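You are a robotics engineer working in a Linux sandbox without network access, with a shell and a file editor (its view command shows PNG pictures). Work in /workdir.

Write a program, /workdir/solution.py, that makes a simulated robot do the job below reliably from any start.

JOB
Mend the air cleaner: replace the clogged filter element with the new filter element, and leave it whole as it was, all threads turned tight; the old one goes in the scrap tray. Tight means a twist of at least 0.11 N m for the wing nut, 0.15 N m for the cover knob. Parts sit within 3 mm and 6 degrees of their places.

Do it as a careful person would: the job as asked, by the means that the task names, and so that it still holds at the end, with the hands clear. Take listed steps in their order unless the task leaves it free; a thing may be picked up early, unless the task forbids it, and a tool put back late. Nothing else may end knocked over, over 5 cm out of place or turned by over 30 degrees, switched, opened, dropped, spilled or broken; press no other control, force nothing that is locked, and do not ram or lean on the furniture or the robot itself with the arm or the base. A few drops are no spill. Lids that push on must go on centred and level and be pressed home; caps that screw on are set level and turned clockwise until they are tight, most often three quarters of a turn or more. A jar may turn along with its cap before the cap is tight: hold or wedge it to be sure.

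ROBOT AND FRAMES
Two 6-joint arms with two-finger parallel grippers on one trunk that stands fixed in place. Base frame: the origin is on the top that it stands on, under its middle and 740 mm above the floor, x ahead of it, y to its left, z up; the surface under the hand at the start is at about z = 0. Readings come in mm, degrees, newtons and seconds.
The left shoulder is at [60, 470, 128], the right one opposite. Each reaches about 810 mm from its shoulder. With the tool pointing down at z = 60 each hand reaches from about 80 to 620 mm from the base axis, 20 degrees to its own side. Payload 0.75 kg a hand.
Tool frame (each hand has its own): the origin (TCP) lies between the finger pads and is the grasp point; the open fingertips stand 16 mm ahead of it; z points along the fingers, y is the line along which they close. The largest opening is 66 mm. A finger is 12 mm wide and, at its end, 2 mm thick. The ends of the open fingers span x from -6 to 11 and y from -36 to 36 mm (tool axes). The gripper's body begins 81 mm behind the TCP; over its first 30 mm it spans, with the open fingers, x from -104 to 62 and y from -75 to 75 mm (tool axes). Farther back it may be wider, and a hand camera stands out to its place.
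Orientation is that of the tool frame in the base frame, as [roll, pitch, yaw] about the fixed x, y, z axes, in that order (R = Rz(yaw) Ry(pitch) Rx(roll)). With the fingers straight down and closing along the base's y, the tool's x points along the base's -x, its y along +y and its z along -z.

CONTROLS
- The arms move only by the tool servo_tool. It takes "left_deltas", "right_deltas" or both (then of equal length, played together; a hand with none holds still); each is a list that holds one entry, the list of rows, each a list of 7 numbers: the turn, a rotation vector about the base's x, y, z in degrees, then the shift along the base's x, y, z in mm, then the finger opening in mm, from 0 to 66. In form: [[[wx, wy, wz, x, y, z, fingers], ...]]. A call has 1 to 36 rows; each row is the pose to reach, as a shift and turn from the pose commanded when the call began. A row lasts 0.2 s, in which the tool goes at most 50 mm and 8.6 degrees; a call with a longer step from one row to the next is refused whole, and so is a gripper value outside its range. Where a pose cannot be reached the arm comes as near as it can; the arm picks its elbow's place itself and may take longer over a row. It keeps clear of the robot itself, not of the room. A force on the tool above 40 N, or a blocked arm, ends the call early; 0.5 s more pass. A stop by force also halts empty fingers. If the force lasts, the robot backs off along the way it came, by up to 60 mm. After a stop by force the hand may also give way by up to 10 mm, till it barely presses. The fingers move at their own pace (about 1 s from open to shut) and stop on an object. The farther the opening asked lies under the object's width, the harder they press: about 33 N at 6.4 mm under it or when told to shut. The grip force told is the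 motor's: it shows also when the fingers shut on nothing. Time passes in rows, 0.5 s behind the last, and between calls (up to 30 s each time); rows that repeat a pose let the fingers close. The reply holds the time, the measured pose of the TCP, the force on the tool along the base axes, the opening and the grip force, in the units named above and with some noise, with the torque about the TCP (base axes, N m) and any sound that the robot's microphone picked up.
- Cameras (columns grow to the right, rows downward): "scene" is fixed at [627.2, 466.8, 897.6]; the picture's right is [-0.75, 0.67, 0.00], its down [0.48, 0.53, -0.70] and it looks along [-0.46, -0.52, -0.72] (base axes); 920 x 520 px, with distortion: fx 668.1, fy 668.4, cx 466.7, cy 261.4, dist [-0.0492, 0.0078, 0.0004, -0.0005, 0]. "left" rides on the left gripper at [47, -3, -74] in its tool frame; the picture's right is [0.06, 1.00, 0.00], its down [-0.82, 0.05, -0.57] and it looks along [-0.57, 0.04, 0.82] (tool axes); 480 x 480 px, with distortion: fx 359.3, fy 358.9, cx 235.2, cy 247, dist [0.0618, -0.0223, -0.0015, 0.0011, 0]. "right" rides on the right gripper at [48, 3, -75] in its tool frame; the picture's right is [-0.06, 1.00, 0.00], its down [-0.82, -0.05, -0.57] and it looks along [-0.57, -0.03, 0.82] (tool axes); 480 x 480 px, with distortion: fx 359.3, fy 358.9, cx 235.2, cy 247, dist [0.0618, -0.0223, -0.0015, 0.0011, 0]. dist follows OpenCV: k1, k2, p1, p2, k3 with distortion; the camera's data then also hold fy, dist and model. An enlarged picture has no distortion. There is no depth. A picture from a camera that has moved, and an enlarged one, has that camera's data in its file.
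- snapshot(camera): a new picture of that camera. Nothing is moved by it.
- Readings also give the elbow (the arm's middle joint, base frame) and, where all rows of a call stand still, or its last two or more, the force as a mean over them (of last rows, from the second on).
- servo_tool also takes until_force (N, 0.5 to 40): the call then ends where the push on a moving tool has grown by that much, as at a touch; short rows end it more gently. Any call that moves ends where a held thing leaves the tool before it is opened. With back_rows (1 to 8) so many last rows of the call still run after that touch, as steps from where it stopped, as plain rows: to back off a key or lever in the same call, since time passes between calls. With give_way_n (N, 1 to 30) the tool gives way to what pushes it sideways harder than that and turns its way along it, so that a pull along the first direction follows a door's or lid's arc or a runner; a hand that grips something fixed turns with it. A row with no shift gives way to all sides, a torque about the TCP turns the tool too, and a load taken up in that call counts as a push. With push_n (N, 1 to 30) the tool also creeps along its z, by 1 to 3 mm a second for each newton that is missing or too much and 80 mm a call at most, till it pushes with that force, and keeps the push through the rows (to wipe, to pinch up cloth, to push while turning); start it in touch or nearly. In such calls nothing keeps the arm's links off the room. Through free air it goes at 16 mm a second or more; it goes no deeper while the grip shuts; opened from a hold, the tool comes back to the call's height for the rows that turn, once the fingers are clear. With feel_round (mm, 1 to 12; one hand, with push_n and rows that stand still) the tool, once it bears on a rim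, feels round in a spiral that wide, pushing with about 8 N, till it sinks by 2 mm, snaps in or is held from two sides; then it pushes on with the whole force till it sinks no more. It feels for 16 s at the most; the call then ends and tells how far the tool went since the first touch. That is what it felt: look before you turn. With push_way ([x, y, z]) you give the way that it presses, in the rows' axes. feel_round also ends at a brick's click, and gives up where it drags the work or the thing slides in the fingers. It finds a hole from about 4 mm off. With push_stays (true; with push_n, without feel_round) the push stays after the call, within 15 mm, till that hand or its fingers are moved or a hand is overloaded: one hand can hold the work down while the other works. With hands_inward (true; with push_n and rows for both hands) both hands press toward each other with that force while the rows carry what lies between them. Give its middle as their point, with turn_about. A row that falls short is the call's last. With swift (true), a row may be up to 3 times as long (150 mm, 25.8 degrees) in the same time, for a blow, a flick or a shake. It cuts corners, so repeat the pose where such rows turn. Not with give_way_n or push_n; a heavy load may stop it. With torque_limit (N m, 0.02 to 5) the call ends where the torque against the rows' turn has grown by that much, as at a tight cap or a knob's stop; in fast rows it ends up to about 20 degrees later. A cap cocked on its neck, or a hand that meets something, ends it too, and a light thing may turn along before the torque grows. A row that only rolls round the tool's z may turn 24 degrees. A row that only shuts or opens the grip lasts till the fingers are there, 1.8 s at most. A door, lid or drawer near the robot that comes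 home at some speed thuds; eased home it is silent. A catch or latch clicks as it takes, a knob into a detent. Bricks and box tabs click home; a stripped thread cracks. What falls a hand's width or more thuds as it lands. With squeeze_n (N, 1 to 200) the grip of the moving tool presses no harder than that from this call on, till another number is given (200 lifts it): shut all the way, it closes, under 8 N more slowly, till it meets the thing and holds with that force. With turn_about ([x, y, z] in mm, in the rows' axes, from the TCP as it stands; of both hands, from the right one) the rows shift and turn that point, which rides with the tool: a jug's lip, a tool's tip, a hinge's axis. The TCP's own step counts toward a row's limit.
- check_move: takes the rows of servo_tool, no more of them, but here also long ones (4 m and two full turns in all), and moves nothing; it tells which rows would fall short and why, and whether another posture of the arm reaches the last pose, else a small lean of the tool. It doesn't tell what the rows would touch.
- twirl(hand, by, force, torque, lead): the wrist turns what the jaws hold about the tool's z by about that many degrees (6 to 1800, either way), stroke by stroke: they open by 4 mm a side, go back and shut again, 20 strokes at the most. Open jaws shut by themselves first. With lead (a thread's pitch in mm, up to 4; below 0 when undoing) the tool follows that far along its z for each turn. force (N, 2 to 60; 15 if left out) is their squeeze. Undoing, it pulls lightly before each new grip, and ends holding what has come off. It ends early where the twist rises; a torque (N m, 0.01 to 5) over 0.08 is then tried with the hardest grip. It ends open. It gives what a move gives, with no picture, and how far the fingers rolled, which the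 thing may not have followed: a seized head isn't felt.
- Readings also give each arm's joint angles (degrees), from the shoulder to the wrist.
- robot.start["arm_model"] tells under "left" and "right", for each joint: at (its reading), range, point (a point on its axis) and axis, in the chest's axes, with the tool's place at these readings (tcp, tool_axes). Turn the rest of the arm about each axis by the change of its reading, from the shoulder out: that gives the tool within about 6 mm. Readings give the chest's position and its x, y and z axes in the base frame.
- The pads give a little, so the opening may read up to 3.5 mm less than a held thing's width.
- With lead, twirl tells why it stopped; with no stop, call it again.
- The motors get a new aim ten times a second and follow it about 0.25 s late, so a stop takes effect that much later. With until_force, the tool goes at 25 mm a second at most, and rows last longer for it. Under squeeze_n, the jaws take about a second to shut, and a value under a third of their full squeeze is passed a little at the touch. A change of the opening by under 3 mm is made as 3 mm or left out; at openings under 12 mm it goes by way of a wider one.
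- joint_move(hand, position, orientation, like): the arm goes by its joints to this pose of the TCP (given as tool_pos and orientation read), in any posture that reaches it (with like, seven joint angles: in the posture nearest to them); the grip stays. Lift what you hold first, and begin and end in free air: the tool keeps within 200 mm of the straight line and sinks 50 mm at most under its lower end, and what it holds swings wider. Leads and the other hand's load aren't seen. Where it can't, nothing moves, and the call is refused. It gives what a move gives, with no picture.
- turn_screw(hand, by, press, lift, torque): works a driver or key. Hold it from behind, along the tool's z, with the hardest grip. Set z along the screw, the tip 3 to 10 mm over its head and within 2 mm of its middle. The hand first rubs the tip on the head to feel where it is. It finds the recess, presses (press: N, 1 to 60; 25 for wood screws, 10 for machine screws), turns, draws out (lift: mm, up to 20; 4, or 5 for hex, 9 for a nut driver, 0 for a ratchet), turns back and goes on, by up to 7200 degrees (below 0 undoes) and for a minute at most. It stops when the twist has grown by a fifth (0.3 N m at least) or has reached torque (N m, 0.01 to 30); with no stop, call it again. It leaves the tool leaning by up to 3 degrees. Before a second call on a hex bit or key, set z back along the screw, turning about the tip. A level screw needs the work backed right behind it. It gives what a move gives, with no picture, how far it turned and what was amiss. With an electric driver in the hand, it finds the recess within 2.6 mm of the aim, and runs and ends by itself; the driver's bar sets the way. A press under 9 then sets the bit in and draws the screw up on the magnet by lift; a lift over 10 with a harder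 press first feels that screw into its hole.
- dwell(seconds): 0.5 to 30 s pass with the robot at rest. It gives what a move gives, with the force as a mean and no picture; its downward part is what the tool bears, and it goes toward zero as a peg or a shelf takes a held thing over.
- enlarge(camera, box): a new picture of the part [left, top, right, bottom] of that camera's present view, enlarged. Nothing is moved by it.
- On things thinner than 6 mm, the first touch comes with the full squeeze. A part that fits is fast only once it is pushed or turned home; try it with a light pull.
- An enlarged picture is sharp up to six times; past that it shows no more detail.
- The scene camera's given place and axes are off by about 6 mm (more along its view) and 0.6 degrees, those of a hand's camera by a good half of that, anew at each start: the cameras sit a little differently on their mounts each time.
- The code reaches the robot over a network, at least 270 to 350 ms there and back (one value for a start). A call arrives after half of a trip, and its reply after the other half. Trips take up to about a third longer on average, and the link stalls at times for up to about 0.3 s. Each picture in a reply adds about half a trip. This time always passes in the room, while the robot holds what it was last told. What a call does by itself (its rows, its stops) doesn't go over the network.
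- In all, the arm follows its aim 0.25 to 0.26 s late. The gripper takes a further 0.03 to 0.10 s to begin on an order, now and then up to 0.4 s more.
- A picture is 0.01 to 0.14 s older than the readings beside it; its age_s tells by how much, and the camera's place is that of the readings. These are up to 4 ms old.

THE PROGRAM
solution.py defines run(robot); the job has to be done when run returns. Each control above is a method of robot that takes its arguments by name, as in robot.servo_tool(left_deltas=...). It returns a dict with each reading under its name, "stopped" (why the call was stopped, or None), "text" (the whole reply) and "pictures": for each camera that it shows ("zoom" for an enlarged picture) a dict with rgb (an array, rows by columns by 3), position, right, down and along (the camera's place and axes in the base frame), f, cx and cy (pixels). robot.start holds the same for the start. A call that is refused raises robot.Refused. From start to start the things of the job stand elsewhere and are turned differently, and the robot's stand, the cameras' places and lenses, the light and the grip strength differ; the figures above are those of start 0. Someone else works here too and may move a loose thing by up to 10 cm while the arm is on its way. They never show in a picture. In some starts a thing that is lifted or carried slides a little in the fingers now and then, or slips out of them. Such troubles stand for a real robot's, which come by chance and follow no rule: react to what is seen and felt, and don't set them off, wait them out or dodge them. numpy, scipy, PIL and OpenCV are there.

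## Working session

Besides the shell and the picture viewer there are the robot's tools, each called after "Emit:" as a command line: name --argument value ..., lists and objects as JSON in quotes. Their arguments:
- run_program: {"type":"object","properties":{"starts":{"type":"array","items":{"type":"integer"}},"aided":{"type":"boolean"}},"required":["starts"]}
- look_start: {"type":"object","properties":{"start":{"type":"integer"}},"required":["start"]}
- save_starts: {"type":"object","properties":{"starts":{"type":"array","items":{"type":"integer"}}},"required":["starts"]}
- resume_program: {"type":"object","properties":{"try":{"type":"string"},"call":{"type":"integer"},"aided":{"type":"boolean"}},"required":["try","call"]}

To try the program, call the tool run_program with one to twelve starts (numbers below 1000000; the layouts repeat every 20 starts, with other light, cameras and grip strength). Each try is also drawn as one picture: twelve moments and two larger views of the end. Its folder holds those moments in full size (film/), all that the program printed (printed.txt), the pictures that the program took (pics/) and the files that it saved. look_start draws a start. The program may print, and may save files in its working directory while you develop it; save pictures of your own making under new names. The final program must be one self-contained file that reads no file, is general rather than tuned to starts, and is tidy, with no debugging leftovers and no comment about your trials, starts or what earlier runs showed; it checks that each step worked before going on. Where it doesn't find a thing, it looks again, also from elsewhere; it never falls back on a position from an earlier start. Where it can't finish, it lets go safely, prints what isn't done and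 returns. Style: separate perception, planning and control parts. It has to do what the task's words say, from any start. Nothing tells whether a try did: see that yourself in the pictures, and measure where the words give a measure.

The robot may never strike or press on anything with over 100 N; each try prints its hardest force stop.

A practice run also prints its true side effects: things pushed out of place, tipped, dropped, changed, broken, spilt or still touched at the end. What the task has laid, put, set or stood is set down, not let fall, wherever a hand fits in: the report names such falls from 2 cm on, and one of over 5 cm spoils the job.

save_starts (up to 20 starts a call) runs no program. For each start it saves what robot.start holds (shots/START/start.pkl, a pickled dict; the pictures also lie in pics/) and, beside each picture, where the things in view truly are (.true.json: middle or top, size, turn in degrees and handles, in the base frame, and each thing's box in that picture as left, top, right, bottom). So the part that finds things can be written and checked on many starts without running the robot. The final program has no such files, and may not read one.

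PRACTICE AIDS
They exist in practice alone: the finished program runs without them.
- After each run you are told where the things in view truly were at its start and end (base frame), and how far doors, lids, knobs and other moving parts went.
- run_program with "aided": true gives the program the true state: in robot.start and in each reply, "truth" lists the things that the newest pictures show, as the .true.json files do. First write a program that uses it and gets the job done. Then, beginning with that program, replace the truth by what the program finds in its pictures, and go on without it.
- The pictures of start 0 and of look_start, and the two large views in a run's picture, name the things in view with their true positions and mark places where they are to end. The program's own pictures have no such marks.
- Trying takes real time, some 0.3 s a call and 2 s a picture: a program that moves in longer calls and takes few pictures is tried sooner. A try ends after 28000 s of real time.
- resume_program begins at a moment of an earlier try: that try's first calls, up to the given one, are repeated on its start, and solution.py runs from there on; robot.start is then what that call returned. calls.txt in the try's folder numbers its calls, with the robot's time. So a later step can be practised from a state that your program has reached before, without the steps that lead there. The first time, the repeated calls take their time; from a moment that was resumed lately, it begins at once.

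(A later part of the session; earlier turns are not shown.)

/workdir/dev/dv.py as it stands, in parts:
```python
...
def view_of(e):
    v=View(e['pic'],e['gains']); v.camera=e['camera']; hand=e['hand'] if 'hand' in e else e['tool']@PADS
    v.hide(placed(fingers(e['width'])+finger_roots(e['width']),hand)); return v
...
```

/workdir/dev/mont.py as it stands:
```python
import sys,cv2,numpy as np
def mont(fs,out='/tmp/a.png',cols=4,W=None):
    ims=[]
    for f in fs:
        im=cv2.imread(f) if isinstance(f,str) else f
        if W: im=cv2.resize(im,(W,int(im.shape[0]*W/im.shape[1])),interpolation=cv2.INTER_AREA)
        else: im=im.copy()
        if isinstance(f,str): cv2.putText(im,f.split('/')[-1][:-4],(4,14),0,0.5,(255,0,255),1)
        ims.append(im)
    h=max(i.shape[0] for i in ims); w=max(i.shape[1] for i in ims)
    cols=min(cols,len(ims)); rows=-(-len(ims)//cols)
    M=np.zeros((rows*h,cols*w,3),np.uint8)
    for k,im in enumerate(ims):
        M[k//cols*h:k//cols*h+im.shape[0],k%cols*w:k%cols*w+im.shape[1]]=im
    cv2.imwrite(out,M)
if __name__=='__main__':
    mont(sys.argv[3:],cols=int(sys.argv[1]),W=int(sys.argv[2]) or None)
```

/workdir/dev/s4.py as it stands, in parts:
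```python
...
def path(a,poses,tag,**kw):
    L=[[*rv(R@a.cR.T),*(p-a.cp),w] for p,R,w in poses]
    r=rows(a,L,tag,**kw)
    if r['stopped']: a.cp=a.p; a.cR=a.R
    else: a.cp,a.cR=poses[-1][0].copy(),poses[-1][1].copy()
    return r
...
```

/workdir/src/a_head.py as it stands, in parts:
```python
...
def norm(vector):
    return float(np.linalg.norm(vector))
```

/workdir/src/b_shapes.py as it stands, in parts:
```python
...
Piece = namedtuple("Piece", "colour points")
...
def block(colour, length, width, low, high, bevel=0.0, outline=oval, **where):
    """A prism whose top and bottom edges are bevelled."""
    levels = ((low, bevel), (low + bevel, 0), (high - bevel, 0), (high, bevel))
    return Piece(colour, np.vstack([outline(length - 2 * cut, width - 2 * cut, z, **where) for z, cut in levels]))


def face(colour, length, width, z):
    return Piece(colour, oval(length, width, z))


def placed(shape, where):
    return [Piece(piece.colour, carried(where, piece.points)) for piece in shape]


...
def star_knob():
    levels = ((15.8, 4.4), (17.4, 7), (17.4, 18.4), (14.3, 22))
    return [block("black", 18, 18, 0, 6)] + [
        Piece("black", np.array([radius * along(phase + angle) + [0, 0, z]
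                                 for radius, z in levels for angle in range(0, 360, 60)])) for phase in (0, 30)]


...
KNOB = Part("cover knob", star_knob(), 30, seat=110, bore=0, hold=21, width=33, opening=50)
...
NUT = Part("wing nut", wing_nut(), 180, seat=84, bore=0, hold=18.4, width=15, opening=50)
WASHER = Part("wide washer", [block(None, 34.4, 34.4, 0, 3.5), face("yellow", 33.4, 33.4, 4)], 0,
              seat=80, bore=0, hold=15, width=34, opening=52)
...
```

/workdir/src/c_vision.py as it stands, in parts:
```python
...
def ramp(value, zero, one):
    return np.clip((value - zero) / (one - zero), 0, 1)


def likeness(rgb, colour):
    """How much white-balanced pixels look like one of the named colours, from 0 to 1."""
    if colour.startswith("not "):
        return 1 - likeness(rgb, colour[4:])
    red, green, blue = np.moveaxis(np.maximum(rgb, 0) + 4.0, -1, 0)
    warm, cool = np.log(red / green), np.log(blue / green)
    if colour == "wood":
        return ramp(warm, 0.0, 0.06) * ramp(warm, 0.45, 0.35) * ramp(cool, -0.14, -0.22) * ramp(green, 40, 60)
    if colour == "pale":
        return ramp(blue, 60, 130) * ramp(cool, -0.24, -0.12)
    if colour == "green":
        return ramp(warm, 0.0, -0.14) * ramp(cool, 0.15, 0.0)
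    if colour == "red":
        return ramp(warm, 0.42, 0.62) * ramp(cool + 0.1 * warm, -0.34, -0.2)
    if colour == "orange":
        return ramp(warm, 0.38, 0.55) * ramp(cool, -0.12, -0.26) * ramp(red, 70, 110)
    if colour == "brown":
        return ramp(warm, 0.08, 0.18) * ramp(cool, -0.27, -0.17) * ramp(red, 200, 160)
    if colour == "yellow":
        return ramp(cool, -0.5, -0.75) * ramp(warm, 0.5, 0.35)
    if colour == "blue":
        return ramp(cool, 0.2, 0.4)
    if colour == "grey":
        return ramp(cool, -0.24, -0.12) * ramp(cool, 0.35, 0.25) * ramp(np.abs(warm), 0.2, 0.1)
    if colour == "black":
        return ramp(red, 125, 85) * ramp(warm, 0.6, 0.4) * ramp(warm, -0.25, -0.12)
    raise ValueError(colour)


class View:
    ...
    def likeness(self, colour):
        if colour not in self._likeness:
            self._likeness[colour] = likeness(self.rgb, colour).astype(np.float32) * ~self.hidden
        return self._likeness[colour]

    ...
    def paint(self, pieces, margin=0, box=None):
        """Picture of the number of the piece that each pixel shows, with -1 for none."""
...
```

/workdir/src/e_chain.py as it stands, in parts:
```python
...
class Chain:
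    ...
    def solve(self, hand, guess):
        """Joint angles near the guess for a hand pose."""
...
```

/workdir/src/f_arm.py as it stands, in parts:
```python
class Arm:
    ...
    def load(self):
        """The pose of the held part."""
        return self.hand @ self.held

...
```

```bash
cd /workdir && cat > /tmp/t.py <<'E'
import pickle,glob,numpy as np
np.set_printoptions(precision=2,suppress=True,linewidth=220)
D=pickle.load(open('runs/027_start6/joints.pkl','rb'))
for d in D:
    if 526<d['n']<552 or 603<d['n']<612 or 667<d['n']<676:
        print(d['n'],d['by'][:9],d['rows'],' | '.join('%5.2f>%5.2f d%5.2f'%(d['aim0'][j]-d['q0'][j],d['aim'][j]-d['q0'][j],d['q'][j]-d['q0'][j]) for j in (0,1,2,3,4)),'%.2f'%d['q'][0])
print(D[500]['J'])
R=pickle.load(open('runs/027_start6/replies.pkl','rb'))
print(R[533]['text'])
for n in range(531,540): print(R[n]['left_joint angles'],R[n]['left_tool_pos'],R[n]['left_orientation'],[d['q'] for d in D if d['n']==n])
E
python /tmp/t.py
```

```text
527 _free_ste 1 -0.00> 0.00 d-0.01 |  0.15> 0.33 d 0.34 |  0.24> 1.33 d 0.82 | -0.24>-0.34 d-0.18 | -0.90>-2.16 d-1.01 68.67
528 _free_ste 1  0.01> 0.05 d-0.02 | -0.01>-0.54 d 0.04 |  0.51> 1.57 d 1.16 | -0.16> 0.10 d 0.14 | -1.15>-2.26 d-1.39 68.65
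529 _free_ste 1  0.07> 0.12 d 0.00 | -0.59> 0.16 d-0.03 |  0.41> 1.50 d 1.67 | -0.04>-0.17 d-0.03 | -0.88>-2.06 d-1.65 68.65
531 glide<sli 1 -0.09>-0.17 d-0.18 |  0.18> 0.83 d 0.75 | -0.27>-1.16 d-0.44 | -0.04>-0.22 d 0.08 | -0.36>-0.71 d-0.07 68.68
532 glide<sli 1  0.02> 0.40 d 0.00 |  0.08> 0.31 d 0.30 | -0.73> 0.44 d 0.20 | -0.30>-0.35 d-0.08 | -0.64>-1.03 d-0.31 68.68
533 glide<sli 1  0.40> 0.49 d 0.25 |  0.01> 0.18 d-0.10 |  0.24> 0.63 d 0.69 | -0.27>-0.27 d-0.06 | -0.72>-1.16 d-0.69 68.93
534 glide<sli 1  0.24>-0.18 d-0.05 |  0.29> 0.50 d 0.24 | -0.05> 0.25 d-0.01 | -0.21>-0.21 d 0.06 | -0.48>-0.93 d-0.10 68.89
535 glide<sli 1 -0.13>-0.18 d 0.00 |  0.26> 0.43 d-0.01 |  0.26> 0.51 d 0.01 | -0.27>-0.31 d-0.00 | -0.82>-1.15 d-0.01 68.89
536 glide<sli 1 -0.18>-0.07 d-0.02 |  0.44>-1.72 d-0.48 |  0.51>-1.70 d-0.89 | -0.30>-0.21 d-0.07 | -1.14> 1.24 d 1.66 68.87
537 glide<sli 1 -0.06> 0.09 d-0.00 | -1.24> 0.46 d-0.03 | -0.81> 0.24 d 0.58 | -0.13>-0.15 d-0.05 | -0.42>-1.12 d-0.47 68.87
538 glide<sli 1  0.09> 0.17 d-0.04 |  0.49> 0.86 d 0.79 | -0.34>-1.12 d-0.68 | -0.10>-0.09 d 0.09 | -0.66>-1.06 d-0.08 68.83
539 glide<sli 1  0.20> 0.24 d 0.05 |  0.06>-1.42 d-0.05 | -0.44> 1.09 d 0.66 | -0.18>-0.21 d-0.08 | -0.98>-1.62 d-0.42 68.88
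540 glide<sli 1  0.19> 0.12 d-0.04 | -1.36> 0.22 d-0.09 |  0.43> 0.81 d 0.15 | -0.13>-0.11 d 0.07 | -1.20>-1.72 d-0.24 68.84
541 glide<sli 1  0.16> 0.17 d 0.01 |  0.31> 0.31 d 0.17 |  0.66>-1.82 d-1.47 | -0.18>-0.17 d 0.04 | -1.48> 0.65 d 1.51 68.85
542 glide<sli 1  0.16> 0.10 d 0.04 |  0.14>-1.08 d 0.06 | -0.35>-0.80 d-0.53 | -0.22>-0.25 d-0.10 | -0.87>-0.36 d 0.57 68.89
543 glide<sli 1  0.06> 0.05 d-0.10 | -1.14> 0.14 d-0.04 | -0.27> 0.65 d 0.48 | -0.14>-0.14 d-0.03 | -0.92>-1.39 d-0.47 68.79
544 glide<sli 1  0.15> 0.39 d-0.04 |  0.18> 0.35 d 0.13 |  0.17> 0.55 d 0.47 | -0.11>-0.08 d 0.02 | -0.92>-1.49 d-0.70 68.75
545 glide<sli 1  0.43> 0.51 d 0.04 |  0.23> 0.34 d 0.19 |  0.09> 0.58 d 0.40 | -0.11>-0.11 d-0.01 | -0.80>-1.47 d-0.58 68.79
546 glide<sli 1  0.47> 0.54 d-0.03 |  0.15> 0.27 d 0.16 |  0.19> 0.69 d 0.39 | -0.10>-0.10 d-0.04 | -0.89>-1.55 d-0.44 68.76
547 glide<sli 1  0.57> 0.66 d-0.02 |  0.11> 0.27 d 0.06 |  0.30> 0.72 d 0.50 | -0.06>-0.05 d 0.02 | -1.11>-1.72 d-0.65 68.74
548 glide<sli 1  0.68> 0.78 d-0.02 |  0.21> 0.34 d 0.30 |  0.23> 0.63 d 0.12 | -0.08>-0.08 d-0.07 | -1.07>-1.67 d-0.22 68.72
549 glide<sli 1  0.80> 0.93 d 0.05 |  0.04> 0.19 d-0.01 |  0.51> 0.90 d 0.63 | -0.01> 0.02 d-0.08 | -1.45>-2.01 d-0.75 68.77
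550 glide<sli 1  0.88> 0.99 d 0.09 |  0.20> 0.36 d 0.35 |  0.27> 0.67 d 0.14 |  0.09> 0.14 d-0.15 | -1.27>-1.91 d-0.44 68.86
551 glide<sli 1  0.91> 1.01 d-0.10 |  0.01>-0.02 d-0.01 |  0.53> 1.02 d 0.36 |  0.28> 0.32 d 0.15 | -1.47>-2.12 d-0.51 68.76
604 _free_ste 1 -0.32>-0.47 d-0.33 | -1.39>-1.44 d-0.05 |  0.86> 1.76 d 0.83 | -0.15>-0.16 d-0.01 | -1.26>-2.15 d-0.79 68.48
605 _free_ste 1 -0.14> 0.28 d-0.05 | -1.39> 0.16 d 0.03 |  0.94> 1.89 d 1.42 | -0.15>-0.16 d 0.01 | -1.36>-2.42 d-1.57 68.43
607 glide<sli 1  0.05> 0.03 d-0.26 |  0.14> 0.52 d 0.63 |  0.39> 0.73 d 0.10 | -0.03>-0.39 d 0.05 | -0.80>-1.25 d-0.23 68.45
608 glide<sli 1  0.28> 0.66 d 0.29 | -0.10> 0.27 d 0.16 |  0.62> 0.86 d 0.40 | -0.44>-0.52 d-0.09 | -1.02>-1.28 d-0.57 68.74
609 glide<sli 1  0.37> 0.16 d-0.01 |  0.11> 0.31 d 0.39 |  0.46> 0.82 d 0.12 | -0.43>-0.52 d-0.05 | -0.71>-1.10 d-0.11 68.73
610 glide<sli 1  0.17> 0.33 d 0.04 | -0.08> 0.23 d 0.06 |  0.70> 0.91 d 0.59 | -0.47>-0.58 d-0.21 | -0.99>-1.21 d-0.41 68.78
611 glide<sli 1  0.29> 0.41 d-0.01 |  0.17> 0.54 d 0.53 |  0.31>-0.20 d 0.06 | -0.37>-0.46 d 0.01 | -0.80>-1.09 d-0.06 68.77
668 _free_ste 1  0.19>-0.17 d-0.06 | -0.54>-1.75 d 0.08 |  0.38> 2.81 d 1.58 | -0.15>-0.12 d 0.08 | -0.96>-3.21 d-1.63 68.70
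669 _free_ste 1 -0.11>-0.21 d-0.33 | -1.83>-2.37 d-0.64 |  1.22> 3.05 d 2.29 | -0.20>-0.11 d 0.09 | -1.58>-3.28 d-2.08 68.37
670 _free_ste 1  0.11> 0.58 d 0.16 | -1.73>-1.67 d-0.09 |  0.77> 1.56 d 0.97 | -0.20>-0.24 d-0.01 | -1.20>-2.07 d-0.87 68.53
672 glide<sli 1  0.17>-0.07 d-0.27 | -1.53> 0.42 d 0.05 |  0.46>-0.36 d-0.02 | -0.12>-0.51 d-0.12 | -1.10>-1.33 d-0.85 68.51
673 glide<sli 1  0.20> 0.64 d 0.37 |  0.37>-0.48 d 0.09 | -0.33> 1.25 d 0.91 | -0.39>-0.27 d-0.15 | -0.48>-1.13 d-0.27 68.88
674 glide<sli 1  0.27>-0.14 d-0.06 | -0.57> 0.72 d 0.03 |  0.33>-0.66 d-0.08 | -0.12>-0.29 d 0.13 | -0.86>-0.80 d-0.03 68.82
675 glide<sli 1 -0.08>-0.18 d-0.06 |  0.68> 0.96 d 0.61 | -0.58>-0.62 d-0.56 | -0.42>-0.45 d-0.14 | -0.77>-0.94 d 0.00 68.76
[[-6.98 -0.07 -1.74 -3.2  -1.22 -0.05]
 [-3.09  0.17  4.43 -1.18  3.26  0.  ]
 [-0.   -7.63 -4.89 -0.3   0.19 -0.  ]
 [ 0.    0.93  0.93 -0.36  0.93 -0.06]
 [ 0.    0.37  0.37  0.9   0.35 -0.07]
 [-1.    0.   -0.    0.25  0.08  1.  ]]
time: 780.9
left_tool_pos: [233.4, 66.3, 128.3]
left_orientation: [176.1, -3.2, 90.1]
left_contact_force: [0.1, -1.1, 3.1]
left_torque: [0.19, 0.16, 0.01]
left_width: 44.7
left_grip_force: 9.9
left_joint angles: [68.9, 18.6, 0.0, 84.1, -4.9, 79.0, -20.1]
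left_elbow: [115.1, 328.1, 393.0]
right_tool_pos: [226.3, -395.3, 301.4]
right_orientation: [-175.7, 0.3, -136.1]
right_contact_force: [-0.3, -0.3, 0.0]
right_torque: [0.0, -0.01, 0.02]
right_width: 66.0
right_grip_force: 0.1
right_joint angles: [28.6, -32.4, 0.0, 105.4, -4.2, 105.5, -16.5]
right_elbow: [-37.0, -523.0, 413.0]
left joints allow a turn about the tool's z of: [150.0, -190.0]
chest position: [0.0, -0.0, 127.9]
chest axes: [[1.0, 0.0, 0.0], [0.0, 1.0, 0.0], [0.0, 0.0, 1.0]]
[68.7, 18.4, 0.0, 83.3, -4.7, 79.9, -20.5] [235.0, 66.4, 134.3] [176.2, -3.1, 90.1] [array([ 68.68,  18.36,  83.3 ,  -4.75,  79.93, -20.45])]
[68.7, 18.6, 0.0, 83.5, -4.9, 79.6, -20.3] [235.3, 66.3, 131.0] [176.2, -3.3, 90.1] [array([ 68.68,  18.66,  83.5 ,  -4.83,  79.62, -20.41])]
[68.9, 18.6, 0.0, 84.1, -4.9, 79.0, -20.1] [233.4, 66.3, 128.3] [176.1, -3.2, 90.1] [array([ 68.93,  18.55,  84.19,  -4.89,  78.94, -20.09])]
[68.9, 18.8, 0.0, 84.1, -4.9, 78.8, -20.1] [233.7, 66.0, 126.5] [176.2, -3.3, 90.1] [array([ 68.89,  18.79,  84.17,  -4.84,  78.83, -20.14])]
[68.9, 18.8, 0.0, 84.1, -4.9, 78.9, -20.2] [233.7, 66.0, 126.5] [176.2, -3.3, 90.0] [array([ 68.89,  18.79,  84.18,  -4.84,  78.82, -20.24])]
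[68.9, 18.3, 0.0, 83.3, -4.9, 80.5, -20.1] [233.5, 67.8, 134.8] [176.2, -3.6, 90.3] [array([ 68.87,  18.31,  83.3 ,  -4.92,  80.48, -20.07])]
[68.9, 18.3, 0.0, 83.8, -4.9, 80.0, -20.3] [233.3, 68.8, 132.1] [176.2, -3.7, 90.1] [array([ 68.87,  18.28,  83.88,  -4.97,  80.02, -20.23])]
[68.9, 19.1, 0.0, 83.2, -4.9, 79.9, -20.3] [234.5, 65.6, 129.4] [176.3, -3.7, 90.1] [array([ 68.83,  19.07,  83.2 ,  -4.87,  79.94, -20.27])]
[68.9, 19.0, 0.0, 83.9, -4.9, 79.5, -20.3] [233.8, 67.0, 126.5] [176.3, -3.9, 90.0] [array([ 68.88,  19.02,  83.86,  -4.96,  79.52, -20.27])]
```

```bash
cd /workdir && cat > dev/t_est.py <<'E'
import pickle,glob,numpy as np,sys
np.set_printoptions(precision=2,suppress=True,linewidth=220)
for r in sorted(glob.glob('runs/%s*'%sys.argv[1])):
    D=pickle.load(open(r+'/joints.pkl','rb')); side=D[100]['side']; D=[d for d in D if d['side']==side]
    cut=next((k for k,d in enumerate(D) if d['stopped']),len(D)); D=D[:cut]
    def free(d):
        b=d['by']
        return b.startswith(('_free','travel')) or (b.startswith('glide') and abs(d['F'][2])<6.5 and ('pick' in b or 'grasp_' in b or 'set_down' in b))
    S=[d for d in D if free(d) and d['rows']<=4]
    print(r,len(S))
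    for j in range(6):
        m=[d for d in S if abs(d['q'][j]-d['q0'][j])>0.15 and d['rows']==1]
        y=np.array([d['aim'][j]-d['q'][j] for d in m]); s=np.array([np.sign(d['q'][j]-d['q0'][j]) for d in m]); dq=np.array([d['q'][j]-d['q0'][j] for d in m])
        Ji=np.array([np.linalg.inv(d['J'])[j] for d in m]); R=np.array([d['hand'][:3,:3] for d in m]); lev=np.array([d['J'][2,j] for d in m])
        flip=np.array([(d['aim'][j]-d['aim0'][j]) for d in m])-dq
        cam=np.array([np.cross(d['J'][3:,j],d['hand'][:3,0])[2] for d in m])
        X0=np.c_[np.ones(len(m)),s]; o=[]
        X1=np.c_[X0,Ji[:,:3]*5,np.einsum('ni,nik->nk',Ji[:,3:],R),cam,lev-lev.mean(),s*(lev-lev.mean())]
        for X in (X0,np.c_[X0,dq],X1,np.c_[X1,dq]):
            x=np.linalg.solve(X.T@X+1e-2*np.eye(X.shape[1]),X.T@y); o.append('%.3f'%np.std(y-X@x))
            if X is X0: x0=x
        print(' j',j,len(m),'+',int((s>0).sum()),x0,o,x[-4:])
E
python dev/t_est.py 027
```

```text
runs/027_start0 230
 j 0 27 + 12 [0.02 0.12] ['0.112', '0.099', '0.084', '0.076'] [ 0.    0.    0.   -0.64]
 j 1 149 + 148 [-0.78  0.78] ['0.207', '0.201', '0.129', '0.126'] [ 0.02  0.22 -0.18 -0.15]
 j 2 194 + 185 [-0.06  0.41] ['0.243', '0.240', '0.174', '0.169'] [ 1.15 -0.34  0.18 -0.14]
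 j 3 30 + 10 [0.   0.05] ['0.228', '0.227', '0.092', '0.086'] [ 0.22  0.2  -0.8  -0.42]
 j 4 209 + 5 [-0.62  0.23] ['0.213', '0.213', '0.167', '0.166'] [-0.09 -3.44  1.05 -0.04]
 j 5 103 + 61 [0.19 0.06] ['0.264', '0.264', '0.212', '0.211'] [ 0.46  0.02 -0.42  0.02]
runs/027_start2 307
 j 0 54 + 22 [-0.04  0.07] ['0.130', '0.128', '0.099', '0.099'] [ 0.    0.    0.   -0.08]
 j 1 222 + 219 [0.06 0.31] ['0.374', '0.312', '0.118', '0.118'] [-0.33 -0.13  0.23 -0.01]
 j 2 262 + 258 [-0.11  0.47] ['0.295', '0.293', '0.147', '0.147'] [-0.4  -0.06  0.15 -0.03]
 j 3 49 + 28 [ 0.02 -0.06] ['0.124', '0.123', '0.073', '0.070'] [ 0.08 -0.44 -0.45 -0.21]
 j 4 284 + 3 [-0.81  0.15] ['0.335', '0.325', '0.174', '0.174'] [-1.58 -3.71  0.22 -0.04]
 j 5 149 + 95 [-0.06  0.08] ['0.240', '0.239', '0.208', '0.208'] [0.67 0.03 0.07 0.02]
runs/027_start4 319
 j 0 71 + 32 [0.1  0.11] ['0.187', '0.182', '0.124', '0.122'] [ 0.    0.    0.   -0.14]
 j 1 163 + 160 [-0.36  0.96] ['0.518', '0.440', '0.222', '0.222'] [ 1.04  0.53 -0.49  0.  ]
 j 2 262 + 256 [0.09 0.38] ['0.295', '0.294', '0.229', '0.229'] [-1.    0.38  0.05 -0.01]
 j 3 37 + 19 [-0.2 -0. ] ['0.190', '0.189', '0.110', '0.106'] [-0.59 -0.34  1.53 -0.25]
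 j 4 281 + 3 [-1.2   0.26] ['0.400', '0.379', '0.203', '0.203'] [ 1.09 -5.42  0.39 -0.02]
 j 5 165 + 86 [0.31 0.08] ['0.285', '0.285', '0.236', '0.236'] [-1.26 -0.07  0.14  0.01]
runs/027_start6 237
 j 0 67 + 23 [0.16 0.1 ] ['0.230', '0.230', '0.172', '0.171'] [ 0.    0.    0.   -0.14]
 j 1 120 + 114 [-0.62  1.02] ['0.383', '0.353', '0.210', '0.205'] [ 0.    0.31 -0.2  -0.17]
 j 2 192 + 182 [0.07 0.34] ['0.346', '0.342', '0.290', '0.288'] [ 0.01  0.32 -0.18 -0.07]
 j 3 40 + 20 [-0.23 -0.04] ['0.095', '0.095', '0.086', '0.084'] [-0.3   0.24  0.07 -0.16]
 j 4 213 + 4 [-0.96  0.17] ['0.311', '0.308', '0.213', '0.210'] [-0.33 -1.92  2.62 -0.07]
 j 5 108 + 55 [0.59 0.07] ['0.307', '0.307', '0.231', '0.228'] [ 0.32  0.02 -0.73  0.07]
```

```bash
cd /workdir && python - <<'E'
import pickle
R=pickle.load(open('runs/027_start0/replies.pkl','rb'))
for n in (619,620): print([l for l in R[n]['text'].split('\n') if not l.startswith(('left','chest','right_j','right_el'))])
print([t for t in R[618]['truth'] if 'wide' in t['name']])
E
cat runs/027_start0/printed.txt; grep -n 'pick' runs/027_start2/dev.txt | grep -A3 -B8 'SEE wide washer' | cut -c1-170 | tail -14; grep -B3 -A3 "cover see_on_bench<set_down" runs/027_start2/dev.txt | cut -c1-200 | grep SEE
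python - <<'E'
import pickle,numpy as np
for s in (0,2,4,6):
    L=pickle.load(open('/workdir/runs/027_start%d/log.pkl'%s,'rb')); last={}
    for e in L:
        for t in e['truth'] or []:
            c=np.array(t.get('centre',[0,0,0]))
            if t['name'] in last and np.linalg.norm(c-last[t['name']][0])>8 and abs(c[2]-last[t['name']][0][2])<2: print(s,t['name'],last[t['name']],c,e['n'],e['by'])
            last[t['name']]=(c,e['n'])
E
```

```text
['time: 847.4', 'right_tool_pos: [358.3, -81.8, 18.3]', 'right_orientation: [177.4, 1.8, -91.6]', 'right_contact_force: [-0.9, -0.8, -0.1]', 'right_mean force: [-0.68, -0.89, -0.43]', 'right_torque: [0.06, 0.04, -0.03]', 'right_width: 33.4', 'right_grip_force: 33.1', "right joints allow a turn about the tool's z of: [210.0, -130.0]"]
['time: 849.7', 'right_tool_pos: [357.9, -81.4, 54.9]', 'right_orientation: [177.1, 1.7, -91.0]', 'right_contact_force: [4.9, 6.1, 2.0]', 'right_torque: [-0.21, 0.26, 0.02]', 'right_width: 0.0', 'right_grip_force: 24.6', "right joints allow a turn about the tool's z of: [210.0, -130.0]", 'stopped in row 4 (right hand): the held thing left the tool; the commanded pose is now the measured one']
[{'name': 'wide washer', 'centre': [361.0, -81.0, 2.0], 'size': [35.0, 35.0, 4.0], 'yaw': 98.0, 'tilt': 0, 'foot_top_z': [0.0, 4.0]}]
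597:583 t787 r _free_step<rise<pick [ 288.6 -280.5 56.5] h90 tl0.2 lag [-0.3 -0.6 -0.7] F [-1 0 -7] Tz 0.05 w 26.7  
628:SEE wide washer see_on_bench<pick c0.60 s0.88 v1.00 [251.6 -27. -0.4] moved [-0.3 0.1 -0.6 0.1 -0. -0.6] ERR [-0.8 -1.2 -0.4] yaw 0.0 tilt 0.1/0
629:615 t823 r glide<pick<install [251.6 -26.8 45.2] h90 tl0.2 lag [ 0.3 -0.2 -0.2] F [ 0 -2 2] Tz 0.0 w 58.4  
630:616 t824 r glide<pick<install [251.2 -27.5 37.8] h90 tl0.5 lag [ 0.3 0. -0.7] F [1 2 4] Tz 0.02 w 58.4  
631:617 t825 r glide<pick<install [251.5 -26.8 28.9] h90 tl0.5 lag [ 0.2 0.1 -0.7] F [1 3 4] Tz -0.02 w 58.4  
632:618 t826 r glide<pick<install [251.4 -26.8 21. ] h90 tl0.5 lag [ 0.2 0.2 -0.9] F [2 2 4] Tz -0.04 w 58.4  
633:619 t827 r glide<pick<install [251.4 -27.4 17.6] h90 tl0.6 lag [ 0.1 0.2 -1. ] F [0 2 3] Tz 0.0 w 58.4  
634:620 t828 r glide<pick<install [252.7 -27.2 15.8] h90 tl0.2 lag [ 0.3 -0. -0.6] F [2 2 4] Tz -0.04 w 58.4  
635:621 t829 r glide<pick<install [252.4 -27.2 14.1] h90 tl0.2 lag [ 0.3 0. -0.7] F [3 4 9] Tz 0.08 w 58.2  
636:622 t830 r relax<pick<install [252.2 -28.1 14.5] h90 tl0.3 lag [-0.2 -0.7 -0.2] F [-2 -5 -2] Tz 0.01 w 58.4  
637:SEE wide washer see_on_bench<pick c0.69 s0.94 v1.00 [251.2 -27.7 0.8] moved [-0.5 -0.7 1.2 0.1 0.1 -0.8] ERR [-1.3 -1.9 0.8] yaw 0.0 tilt 0.3/0
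638:624 t832 r grip<grasp<pick [252.1 -28.6 14.5] h90 tl0.5 lag [-0.2 -0.7 -0.4] F [-1 -2 0] Tz -0.06 w 33.8  
639:625 t833 r _free_step<rise<pick [251.8 -30. 51.9] h90 tl0.9 lag [-1.1 -1.4 0.3] F [ 0 1 -6] Tz 0.02 w 33.8  
706:SEE wing nut see_on_bench<pick c0.74 s0.92 v1.00 [ 230.3 -289.7 -0.7] moved [-0.2 -0.2 -0.1 0. 0.1 -0. ] ERR [-0. -0.9 -1. ] yaw 0.2 tilt 0.2/0
SEE cover see_on_bench<set_down c0.98 s1.00 v0.80 [ 280.7 -171.1 -0.2] moved [ 0.3 -1.2 -0.2 -0. -0. -0.6] ERR [-0.3 -2.3 -0.2] yaw -0.0 tilt 0.0/0
2 air cleaner cover (array([ 279., -181.,   42.]), 568) [ 347. -223.   42.] 573 see_on_bench<pick<install
2 air cleaner cover (array([ 347., -223.,   42.]), 573) [ 351. -215.   42.] 581 see_on_bench<pick<install
```

```bash
cd /workdir && cat > /tmp/t.py <<'E'
import sys; sys.path.insert(0,'/workdir/dev')
from dv import *
for s in (0,2,4,6):
    L=load('027_start%d'%s)
    for e in L:
        for name,guess,P,q,a,k in e['seen']:
            if name=='wide washer' or (name=='cover knob' and 'bench' in e['by']):
                v=view_of(e); p=WASHER if 'wash' in name else KNOB
                m=(v.paint(placed(p.shape,P))>=0)&~v.hidden; ring=(v.paint(placed(p.shape,P),12)>=0)&~(v.paint(placed(p.shape,P),3)>=0)&~v.hidden
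                f=lambda m:(np.percentile(np.log((v.rgb[m][:,0]+4)/(v.rgb[m][:,1]+4)),[10,50,90]),np.percentile(np.log((v.rgb[m][:,2]+4)/(v.rgb[m][:,1]+4)),[10,50,90]),np.percentile(v.rgb[m][:,0],[10,50,90]).astype(int),'%.2f'%v.likeness(p.colour)[m].mean())
                print(s,e['n'],name[:7],e['by'][:8],*f(m),'|',*f(ring))
E
python /tmp/t.py
```

```text
0 176 cover k see_on_b [-0.01  0.03  0.14] [-0.24 -0.03 -0.  ] [55 74 88] 0.94 | [0.15 0.17 0.2 ] [-0.37 -0.33 -0.31] [118 145 181] 0.02
0 390 wide wa see_on_s [0.08 0.15 0.19] [-0.71 -0.67 -0.15] [105 186 209] 0.54 | [0.12 0.16 0.21] [-0.14 -0.12 -0.08] [ 75 101 127] 0.00
0 409 wide wa see_held [0.14 0.17 0.23] [-0.77 -0.69 -0.46] [112 166 213] 0.69 | [0.15 0.16 0.2 ] [-0.38 -0.34 -0.3 ] [119 159 191] 0.00
0 418 wide wa see_on_b [0.1  0.14 0.19] [-0.72 -0.65 -0.56] [130 200 223] 0.57 | [0.15 0.16 0.18] [-0.38 -0.34 -0.32] [133 172 193] 0.00
0 609 wide wa see_on_b [0.06 0.14 0.19] [-0.71 -0.64 -0.55] [133 206 220] 0.54 | [0.15 0.16 0.18] [-0.38 -0.34 -0.32] [135 175 194] 0.00
0 618 wide wa see_on_b [0.13 0.17 0.23] [-0.77 -0.69 -0.52] [114 178 234] 0.68 | [0.15 0.17 0.21] [-0.38 -0.34 -0.31] [110 164 187] 0.00
2 192 cover k see_on_b [0.01 0.03 0.13] [-0.22 -0.04 -0.02] [61 78 86] 0.93 | [0.15 0.16 0.17] [-0.35 -0.33 -0.32] [135 163 188] 0.00
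2 415 wide wa see_on_s [0.04 0.15 0.17] [-0.69 -0.65 -0.13] [121 196 220] 0.48 | [0.12 0.16 0.21] [-0.13 -0.11 -0.08] [ 84 108 129] 0.00
2 433 wide wa see_held [0.11 0.16 0.21] [-0.72 -0.66 -0.42] [134 174 216] 0.59 | [0.14 0.16 0.19] [-0.37 -0.33 -0.3 ] [152 182 203] 0.00
2 442 wide wa see_on_b [0.04 0.15 0.18] [-0.7  -0.65 -0.54] [143 199 208] 0.56 | [0.15 0.16 0.17] [-0.37 -0.33 -0.31] [148 184 200] 0.00
2 614 wide wa see_on_b [0.09 0.15 0.18] [-0.7  -0.65 -0.57] [146 205 213] 0.58 | [0.15 0.16 0.17] [-0.37 -0.33 -0.31] [155 184 201] 0.00
2 623 wide wa see_on_b [0.14 0.17 0.23] [-0.74 -0.67 -0.47] [122 168 222] 0.65 | [0.15 0.16 0.19] [-0.37 -0.34 -0.31] [135 173 192] 0.00
2 630 wide wa see_held [0.1  0.15 0.25] [-0.69 -0.66 -0.35] [145 186 206] 0.54 | [-0.37  0.04  0.61] [-0.33 -0.26  0.43] [ 64 138 198] 0.00
2 687 wide wa see_on_s [0.04 0.15 0.25] [-0.67 -0.64 -0.16] [145 203 217] 0.46 | [0.59 0.72 0.77] [-0.33 -0.29 -0.2 ] [149 187 210] 0.00
4 195 cover k see_on_b [0.01 0.02 0.13] [-0.19 -0.01  0.  ] [56 88 98] 0.80 | [0.16 0.17 0.19] [-0.34 -0.32 -0.3 ] [102 171 191] 0.10
4 433 wide wa see_on_s [0.07 0.16 0.18] [-0.7  -0.67 -0.13] [111 184 218] 0.54 | [0.12 0.15 0.19] [-0.13 -0.1  -0.07] [ 66  96 126] 0.00
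4 453 wide wa see_held [0.15 0.16 0.19] [-0.72 -0.69 -0.46] [139 190 235] 0.66 | [0.14 0.16 0.18] [-0.34 -0.32 -0.29] [137 182 205] 0.00
4 464 wide wa see_on_b [0.14 0.15 0.19] [-0.69 -0.67 -0.6 ] [138 214 231] 0.63 | [0.15 0.16 0.18] [-0.36 -0.33 -0.29] [157 178 190] 0.00
4 630 wide wa see_on_b [0.15 0.15 0.18] [-0.69 -0.67 -0.6 ] [136 218 233] 0.62 | [0.14 0.16 0.17] [-0.35 -0.33 -0.29] [156 179 191] 0.00
4 638 wide wa see_on_b [0.15 0.16 0.19] [-0.71 -0.67 -0.54] [137 232 262] 0.63 | [0.15 0.17 0.18] [-0.35 -0.31 -0.27] [145 169 202] 0.00
4 645 wide wa see_held [0.16 0.17 0.29] [-0.72 -0.7  -0.33] [118 171 206] 0.67 | [-0.36 -0.    0.71] [-0.35 -0.23  0.45] [ 55 131 206] 0.00
4 662 wide wa see_on_s [0.07 0.16 0.26] [-0.71 -0.68 -0.19] [127 191 215] 0.57 | [0.69 0.72 0.78] [-0.33 -0.29 -0.24] [123 171 197] 0.00
4 862 cover k see_on_b [0.   0.02 0.13] [-0.19 -0.01  0.  ] [59 89 99] 0.78 | [0.16 0.17 0.18] [-0.34 -0.32 -0.3 ] [104 177 197] 0.09
4 872 cover k see_on_b [-0.    0.01  0.11] [-0.17 -0.02 -0.  ] [ 52  83 111] 0.75 | [0.15 0.16 0.18] [-0.34 -0.32 -0.29] [ 93 145 217] 0.14
6 181 cover k see_on_b [0.   0.02 0.14] [-0.26 -0.02 -0.  ] [58 74 84] 0.95 | [0.15 0.16 0.2 ] [-0.4  -0.34 -0.31] [114 170 201] 0.04
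6 397 wide wa see_on_s [0.07 0.16 0.2 ] [-0.73 -0.67 -0.17] [109 169 199] 0.57 | [0.09 0.17 0.23] [-0.18 -0.12 -0.08] [ 64  96 122] 0.00
6 416 wide wa see_held [0.14 0.15 0.19] [-0.72 -0.66 -0.45] [161 198 241] 0.60 | [0.13 0.15 0.19] [-0.37 -0.32 -0.27] [140 179 214] 0.00
6 425 wide wa see_on_b [0.14 0.15 0.19] [-0.7  -0.67 -0.58] [141 216 232] 0.62 | [0.14 0.15 0.17] [-0.38 -0.33 -0.31] [163 184 200] 0.00
6 653 wide wa see_on_b [0.14 0.15 0.19] [-0.7  -0.67 -0.58] [142 214 230] 0.62 | [0.14 0.15 0.17] [-0.38 -0.33 -0.3 ] [163 182 199] 0.00
6 664 wide wa see_on_b [0.15 0.16 0.22] [-0.74 -0.67 -0.48] [136 210 242] 0.63 | [0.14 0.16 0.21] [-0.39 -0.33 -0.29] [123 171 205] 0.00
6 671 wide wa see_held [0.15 0.16 0.31] [-0.73 -0.69 -0.36] [120 160 195] 0.67 | [-0.37  0.11  0.7 ] [-0.36 -0.27  0.41] [ 50 141 213] 0.00
```

```bash
cd /workdir && python - <<'E'
s=open('src/c_vision.py').read()
s=s.replace("ramp(cool, -0.5, -0.75) * ramp(warm, 0.5, 0.35)","ramp(cool, -0.44, -0.58) * ramp(warm, 0.5, 0.35)")
s=s.replace('''    if colour == "black":''','''    if colour == "dark grey":
        return ramp(red, 160, 120) * ramp(warm, 0.45, 0.25) * ramp(warm, -0.25, -0.12) * ramp(cool, -0.28, -0.17)
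    if colour == "black":''')
open('src/c_vision.py','w').write(s)
s=open('src/b_shapes.py').read()
s=s.replace('''[block(None, 34.4, 34.4, 0, 3.5), face("yellow", 33.4, 33.4, 4)]''','''[block("yellow", 34.6, 34.6, 0, 4, 0.5)]''')
s=s.replace('''[block("black", 18, 18, 0, 6)] + [
        Piece("black", np''','''[block("dark grey", 18, 18, 0, 6)] + [
        Piece("dark grey", np''')
open('src/b_shapes.py','w').write(s)
E
python dev/t_see.py 027 "cover knob" "" 18 | cut -c1-100;  python dev/t_see.py 027 "wide washer" "" 18 | cut -c1-100; cat dev/t_find.py
```

```text
7_start0 166 cover kn see_held c0.92 s0.89 v0.90 [ 0.4 -0.9  0.3] yaw 0.5 tilt 0.6/0
7_start0 176 cover kn see_on_bench c0.90 s0.96 v1.00 [ 0.3 -0.  -0.6] yaw -0.2 tilt 0.0/0
7_start2 182 cover kn see_held c0.94 s0.95 v0.90 [-0.7  1.2 -0.9] yaw 0.0 tilt 0.6/0
7_start2 192 cover kn see_on_bench c0.91 s0.95 v1.00 [-0.5  0.9 -1.2] yaw 0.3 tilt 0.0/0
7_start4 185 cover kn see_held c0.94 s0.97 v0.92 [-1.7  1.5  0.6] yaw -0.4 tilt 0.5/0
7_start4 195 cover kn see_on_bench c0.93 s0.95 v1.00 [-1.3  0.7 -0.6] yaw 0.6 tilt 0.0/0
7_start4 862 cover kn see_on_bench c0.92 s0.96 v1.00 [-1.6  0.9 -0.4] yaw 0.3 tilt 0.0/0
7_start4 872 cover kn see_on_bench c0.94 s0.91 v1.00 [-2.2  1.3  0.3] yaw 0.1 tilt 0.0/0
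7_start4 879 cover kn see_held c0.95 s0.97 v0.91 [-0.6 -0.7  0.7] yaw -0.5 tilt 0.8/0
7_start4 996 cover kn see_on_stud c0.94 s0.96 v1.00 [-0.3  0.6 -1.5] yaw -0.2 tilt 0.1/0
7_start6 172 cover kn see_held c0.90 s0.68 v0.90 [0.1 0.9 0.8] yaw -0.2 tilt 0.5/0
7_start6 181 cover kn see_on_bench c0.87 s0.73 v1.00 [ 0.1 -0.  -0.7] yaw 0.1 tilt 0.0/0
7_start0 390 wide was see_on_stud c0.95 s1.00 v0.85 [-0.1 -0.4 -2.6] yaw 0.0 tilt 0.2/0
7_start0 409 wide was see_held c0.93 s0.99 v0.97 [-0.2 -1.  -1.5] yaw 0.0 tilt 1.3/1
7_start0 418 wide was see_on_bench c0.84 s1.00 v1.00 [-0.4 -0.1 -3.8] yaw 0.0 tilt 0.1/0
7_start0 609 wide was see_on_bench c0.83 s0.96 v1.00 [-0.2 -0.3 -3.7] yaw 0.0 tilt 0.0/0
7_start0 618 wide was see_on_bench c0.89 s0.98 v1.00 [-0.2 -1.4 -2. ] yaw 0.0 tilt 0.1/0
7_start2 415 wide was see_on_stud c0.94 s0.96 v0.84 [-0.3  0.2 -1.9] yaw 0.0 tilt 0.2/0
7_start2 433 wide was see_held c0.92 s0.93 v0.97 [-0.4 -0.6 -2.2] yaw 0.0 tilt 1.7/1
7_start2 442 wide was see_on_bench c0.91 s0.95 v1.00 [-0.9 -0.3 -2.3] yaw 0.0 tilt 0.0/0
7_start2 614 wide was see_on_bench c0.91 s0.88 v1.00 [-1.1 -0.3 -2.6] yaw 0.0 tilt 0.0/0
7_start2 623 wide was see_on_bench c0.91 s1.00 v1.00 [-1.3  0.4 -2.5] yaw 0.0 tilt 0.1/0
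7_start2 630 wide was see_held c0.90 s0.92 v0.98 [-0.4 -0.6 -0.7] yaw 0.0 tilt 0.9/0
7_start2 687 wide was see_on_stud c0.94 s0.95 v0.85 [-0.1  0.5 -2.3] yaw 0.0 tilt 0.1/0
7_start4 433 wide was see_on_stud c0.94 s0.99 v0.85 [-0.7  0.2 -1.9] yaw 0.0 tilt 0.2/0
7_start4 453 wide was see_held c0.89 s0.89 v0.98 [-2.   1.3 -2.9] yaw 0.0 tilt 0.9/0
7_start4 464 wide was see_on_bench c0.85 s1.00 v1.00 [-2.3  0.8 -4.4] yaw 0.0 tilt 0.1/0
7_start4 630 wide was see_on_bench c0.83 s0.98 v1.00 [-2.3  0.6 -4.8] yaw 0.0 tilt 0.0/0
7_start4 638 wide was see_on_bench c0.88 s0.99 v1.00 [-2.8  1.  -3.1] yaw 0.0 tilt 0.1/0
7_start4 645 wide was see_held c0.91 s1.00 v0.97 [-0.4  1.  -0.3] yaw 0.0 tilt 2.0/1
7_start4 662 wide was see_on_stud c0.95 s1.00 v0.83 [-0.4  0.  -2.7] yaw 0.0 tilt 0.1/0
7_start6 397 wide was see_on_stud c0.94 s1.00 v0.85 [ 0.8  0.5 -1.9] yaw 0.0 tilt 0.2/0
7_start6 416 wide was see_held c0.92 s0.93 v0.97 [ 1.4  1.5 -0.9] yaw 0.0 tilt 0.1/0
7_start6 425 wide was see_on_bench c0.85 s1.00 v1.00 [ 1.  -0.5 -3.1] yaw 0.0 tilt 0.1/0
7_start6 653 wide was see_on_bench c0.87 s0.97 v1.00 [ 0.9 -0.2 -2.2] yaw 0.0 tilt 0.0/0
7_start6 664 wide was see_on_bench c0.91 s0.98 v1.00 [ 1.2  0.6 -1.2] yaw 0.0 tilt 0.2/0
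7_start6 671 wide was see_held c0.92 s0.95 v0.98 [ 0.5  0.9 -1.1] yaw 0.0 tilt 0.7/0
from dv import *
import time
_l=locate; last=[]
def loc(*a,**k):
    r=_l(*a,**k); last.append(r); return r
import dv; dv.locate=loc
for s in range(20):
    st=pickle.load(open(f'/workdir/shots/{s}/start.pkl','rb')); T={}
    for f in glob.glob(f'/workdir/shots/{s}/pics/*.true.json'):
        for t in json.load(open(f))['things']: T[t['name']]=t
    if 'scrap tray' not in T: T['scrap tray']=dict(centre=[*T['air cleaner cover']['centre'][:2],0]+np.array([-120,270,0]),yaw=90)
    out=[]; t0=time.time()
    for cam in ('scene','left','right'):
        v=View(st['pictures'][cam])
        if cam!='scene':
            H=toolpose(st,cam)@PADS; told=inverse(H)@v.camera; m=fit_mount(v,told,66); v.camera=H@m; v.hide(placed(fingers(66)+finger_roots(66),H))
        for name,shape,col in (('air cleaner cover',CLOSED,'red'),('new filter element',NEW_ELEMENT.shape,'orange'),('scrap tray',TRAY,'grey')):
            last.clear(); P=find(v,shape,col,180,spread=LOOSELY); t=T[name]
            if P is not None: out.append('%s:%s %d/%.0f° c%.2f s%.2f'%(cam[0],name[:3],norm(P[:2,3]-t['centre'][:2]),wrapped(yaw_of(P)-t['yaw'],180),*last[-1][1:]))
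            elif cam=='scene': out.append('%s:%s NO %s'%(cam[0],name[:3],[(round(r[1],2),round(r[2],2)) for r in last if norm(r.pose[:2,3]-t['centre'][:2])<60]))
    print(s,'%.1fs'%(time.time()-t0),' | '.join(out))
```

```bash
cd /workdir && sed -i 's/block("yellow", 34.6, 34.6, 0, 4, 0.5)/block("yellow", 33.8, 33.8, 0, 4, 0.5)/' src/b_shapes.py && python dev/t_see.py 027 "wide washer" "" 18 | cut -c1-100 | awk '{print $1,$5,$6,$7,$9,$10,$11,$12}' | paste - -; python dev/t_see.py 027 "cover knob" "" 12 >/dev/null
```

```text
7_start0 see_on_stud c0.95 s1.00 [-0.1 -1.3 -0.1] yaw	7_start0 see_held c0.92 s1.00 [-0.2 -1.9 0.2] yaw
7_start0 see_on_bench c0.81 s0.98 [-0.4 -1. -1.3] yaw	7_start0 see_on_bench c0.79 s0.93 [-0.1 -1. -1.6] yaw
7_start0 see_on_bench c0.89 s0.98 [-0.2 -2.3 -0.1] yaw	7_start2 see_on_stud c0.94 s0.97 [-0.3 -0.6 0.6] yaw
7_start2 see_held c0.92 s0.93 [-0.5 -1.5 -0.4] yaw	7_start2 see_on_bench c0.90 s0.98 [-0.8 -1. -0.2] yaw
7_start2 see_on_bench c0.87 s0.98 [-1. -0.7 -1. ]	7_start2 see_on_bench c0.90 s0.97 [-1.4 -0.6 -0.5] yaw
7_start2 see_held c0.90 s0.91 [-0.4 -1.5 1.1] yaw	7_start2 see_on_stud c0.93 s0.96 [-0.1 -0.4 0.4] yaw
7_start4 see_on_stud c0.94 s0.99 [-0.8 1.1 0.6] yaw	7_start4 see_held c0.89 s0.85 [-2.1 2.2 -1. ]
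7_start4 see_on_bench c0.83 s1.00 [-2.3 1.6 -1.9] yaw	7_start4 see_on_bench c0.82 s0.97 [-2.4 1.5 -2.1] yaw
7_start4 see_on_bench c0.87 s0.99 [-2.9 2. -1.1] yaw	7_start4 see_held c0.91 s1.00 [-0.4 1.9 1.5] yaw
7_start4 see_on_stud c0.94 s1.00 [-0.5 0.9 -0.1] yaw	7_start6 see_on_stud c0.94 s1.00 [0.6 1.5 0.5] yaw
7_start6 see_held c0.92 s0.92 [1.2 2.4 0.7] yaw	7_start6 see_on_bench c0.82 s0.98 [ 0.9 0.2 -0.9]
7_start6 see_on_bench c0.84 s1.00 [ 0.8 0.4 -0.1]	7_start6 see_on_bench c0.90 s0.98 [1. 1.6 0.7] yaw
7_start6 see_held c0.92 s0.95 [0.4 1.8 0.6] yaw	
```

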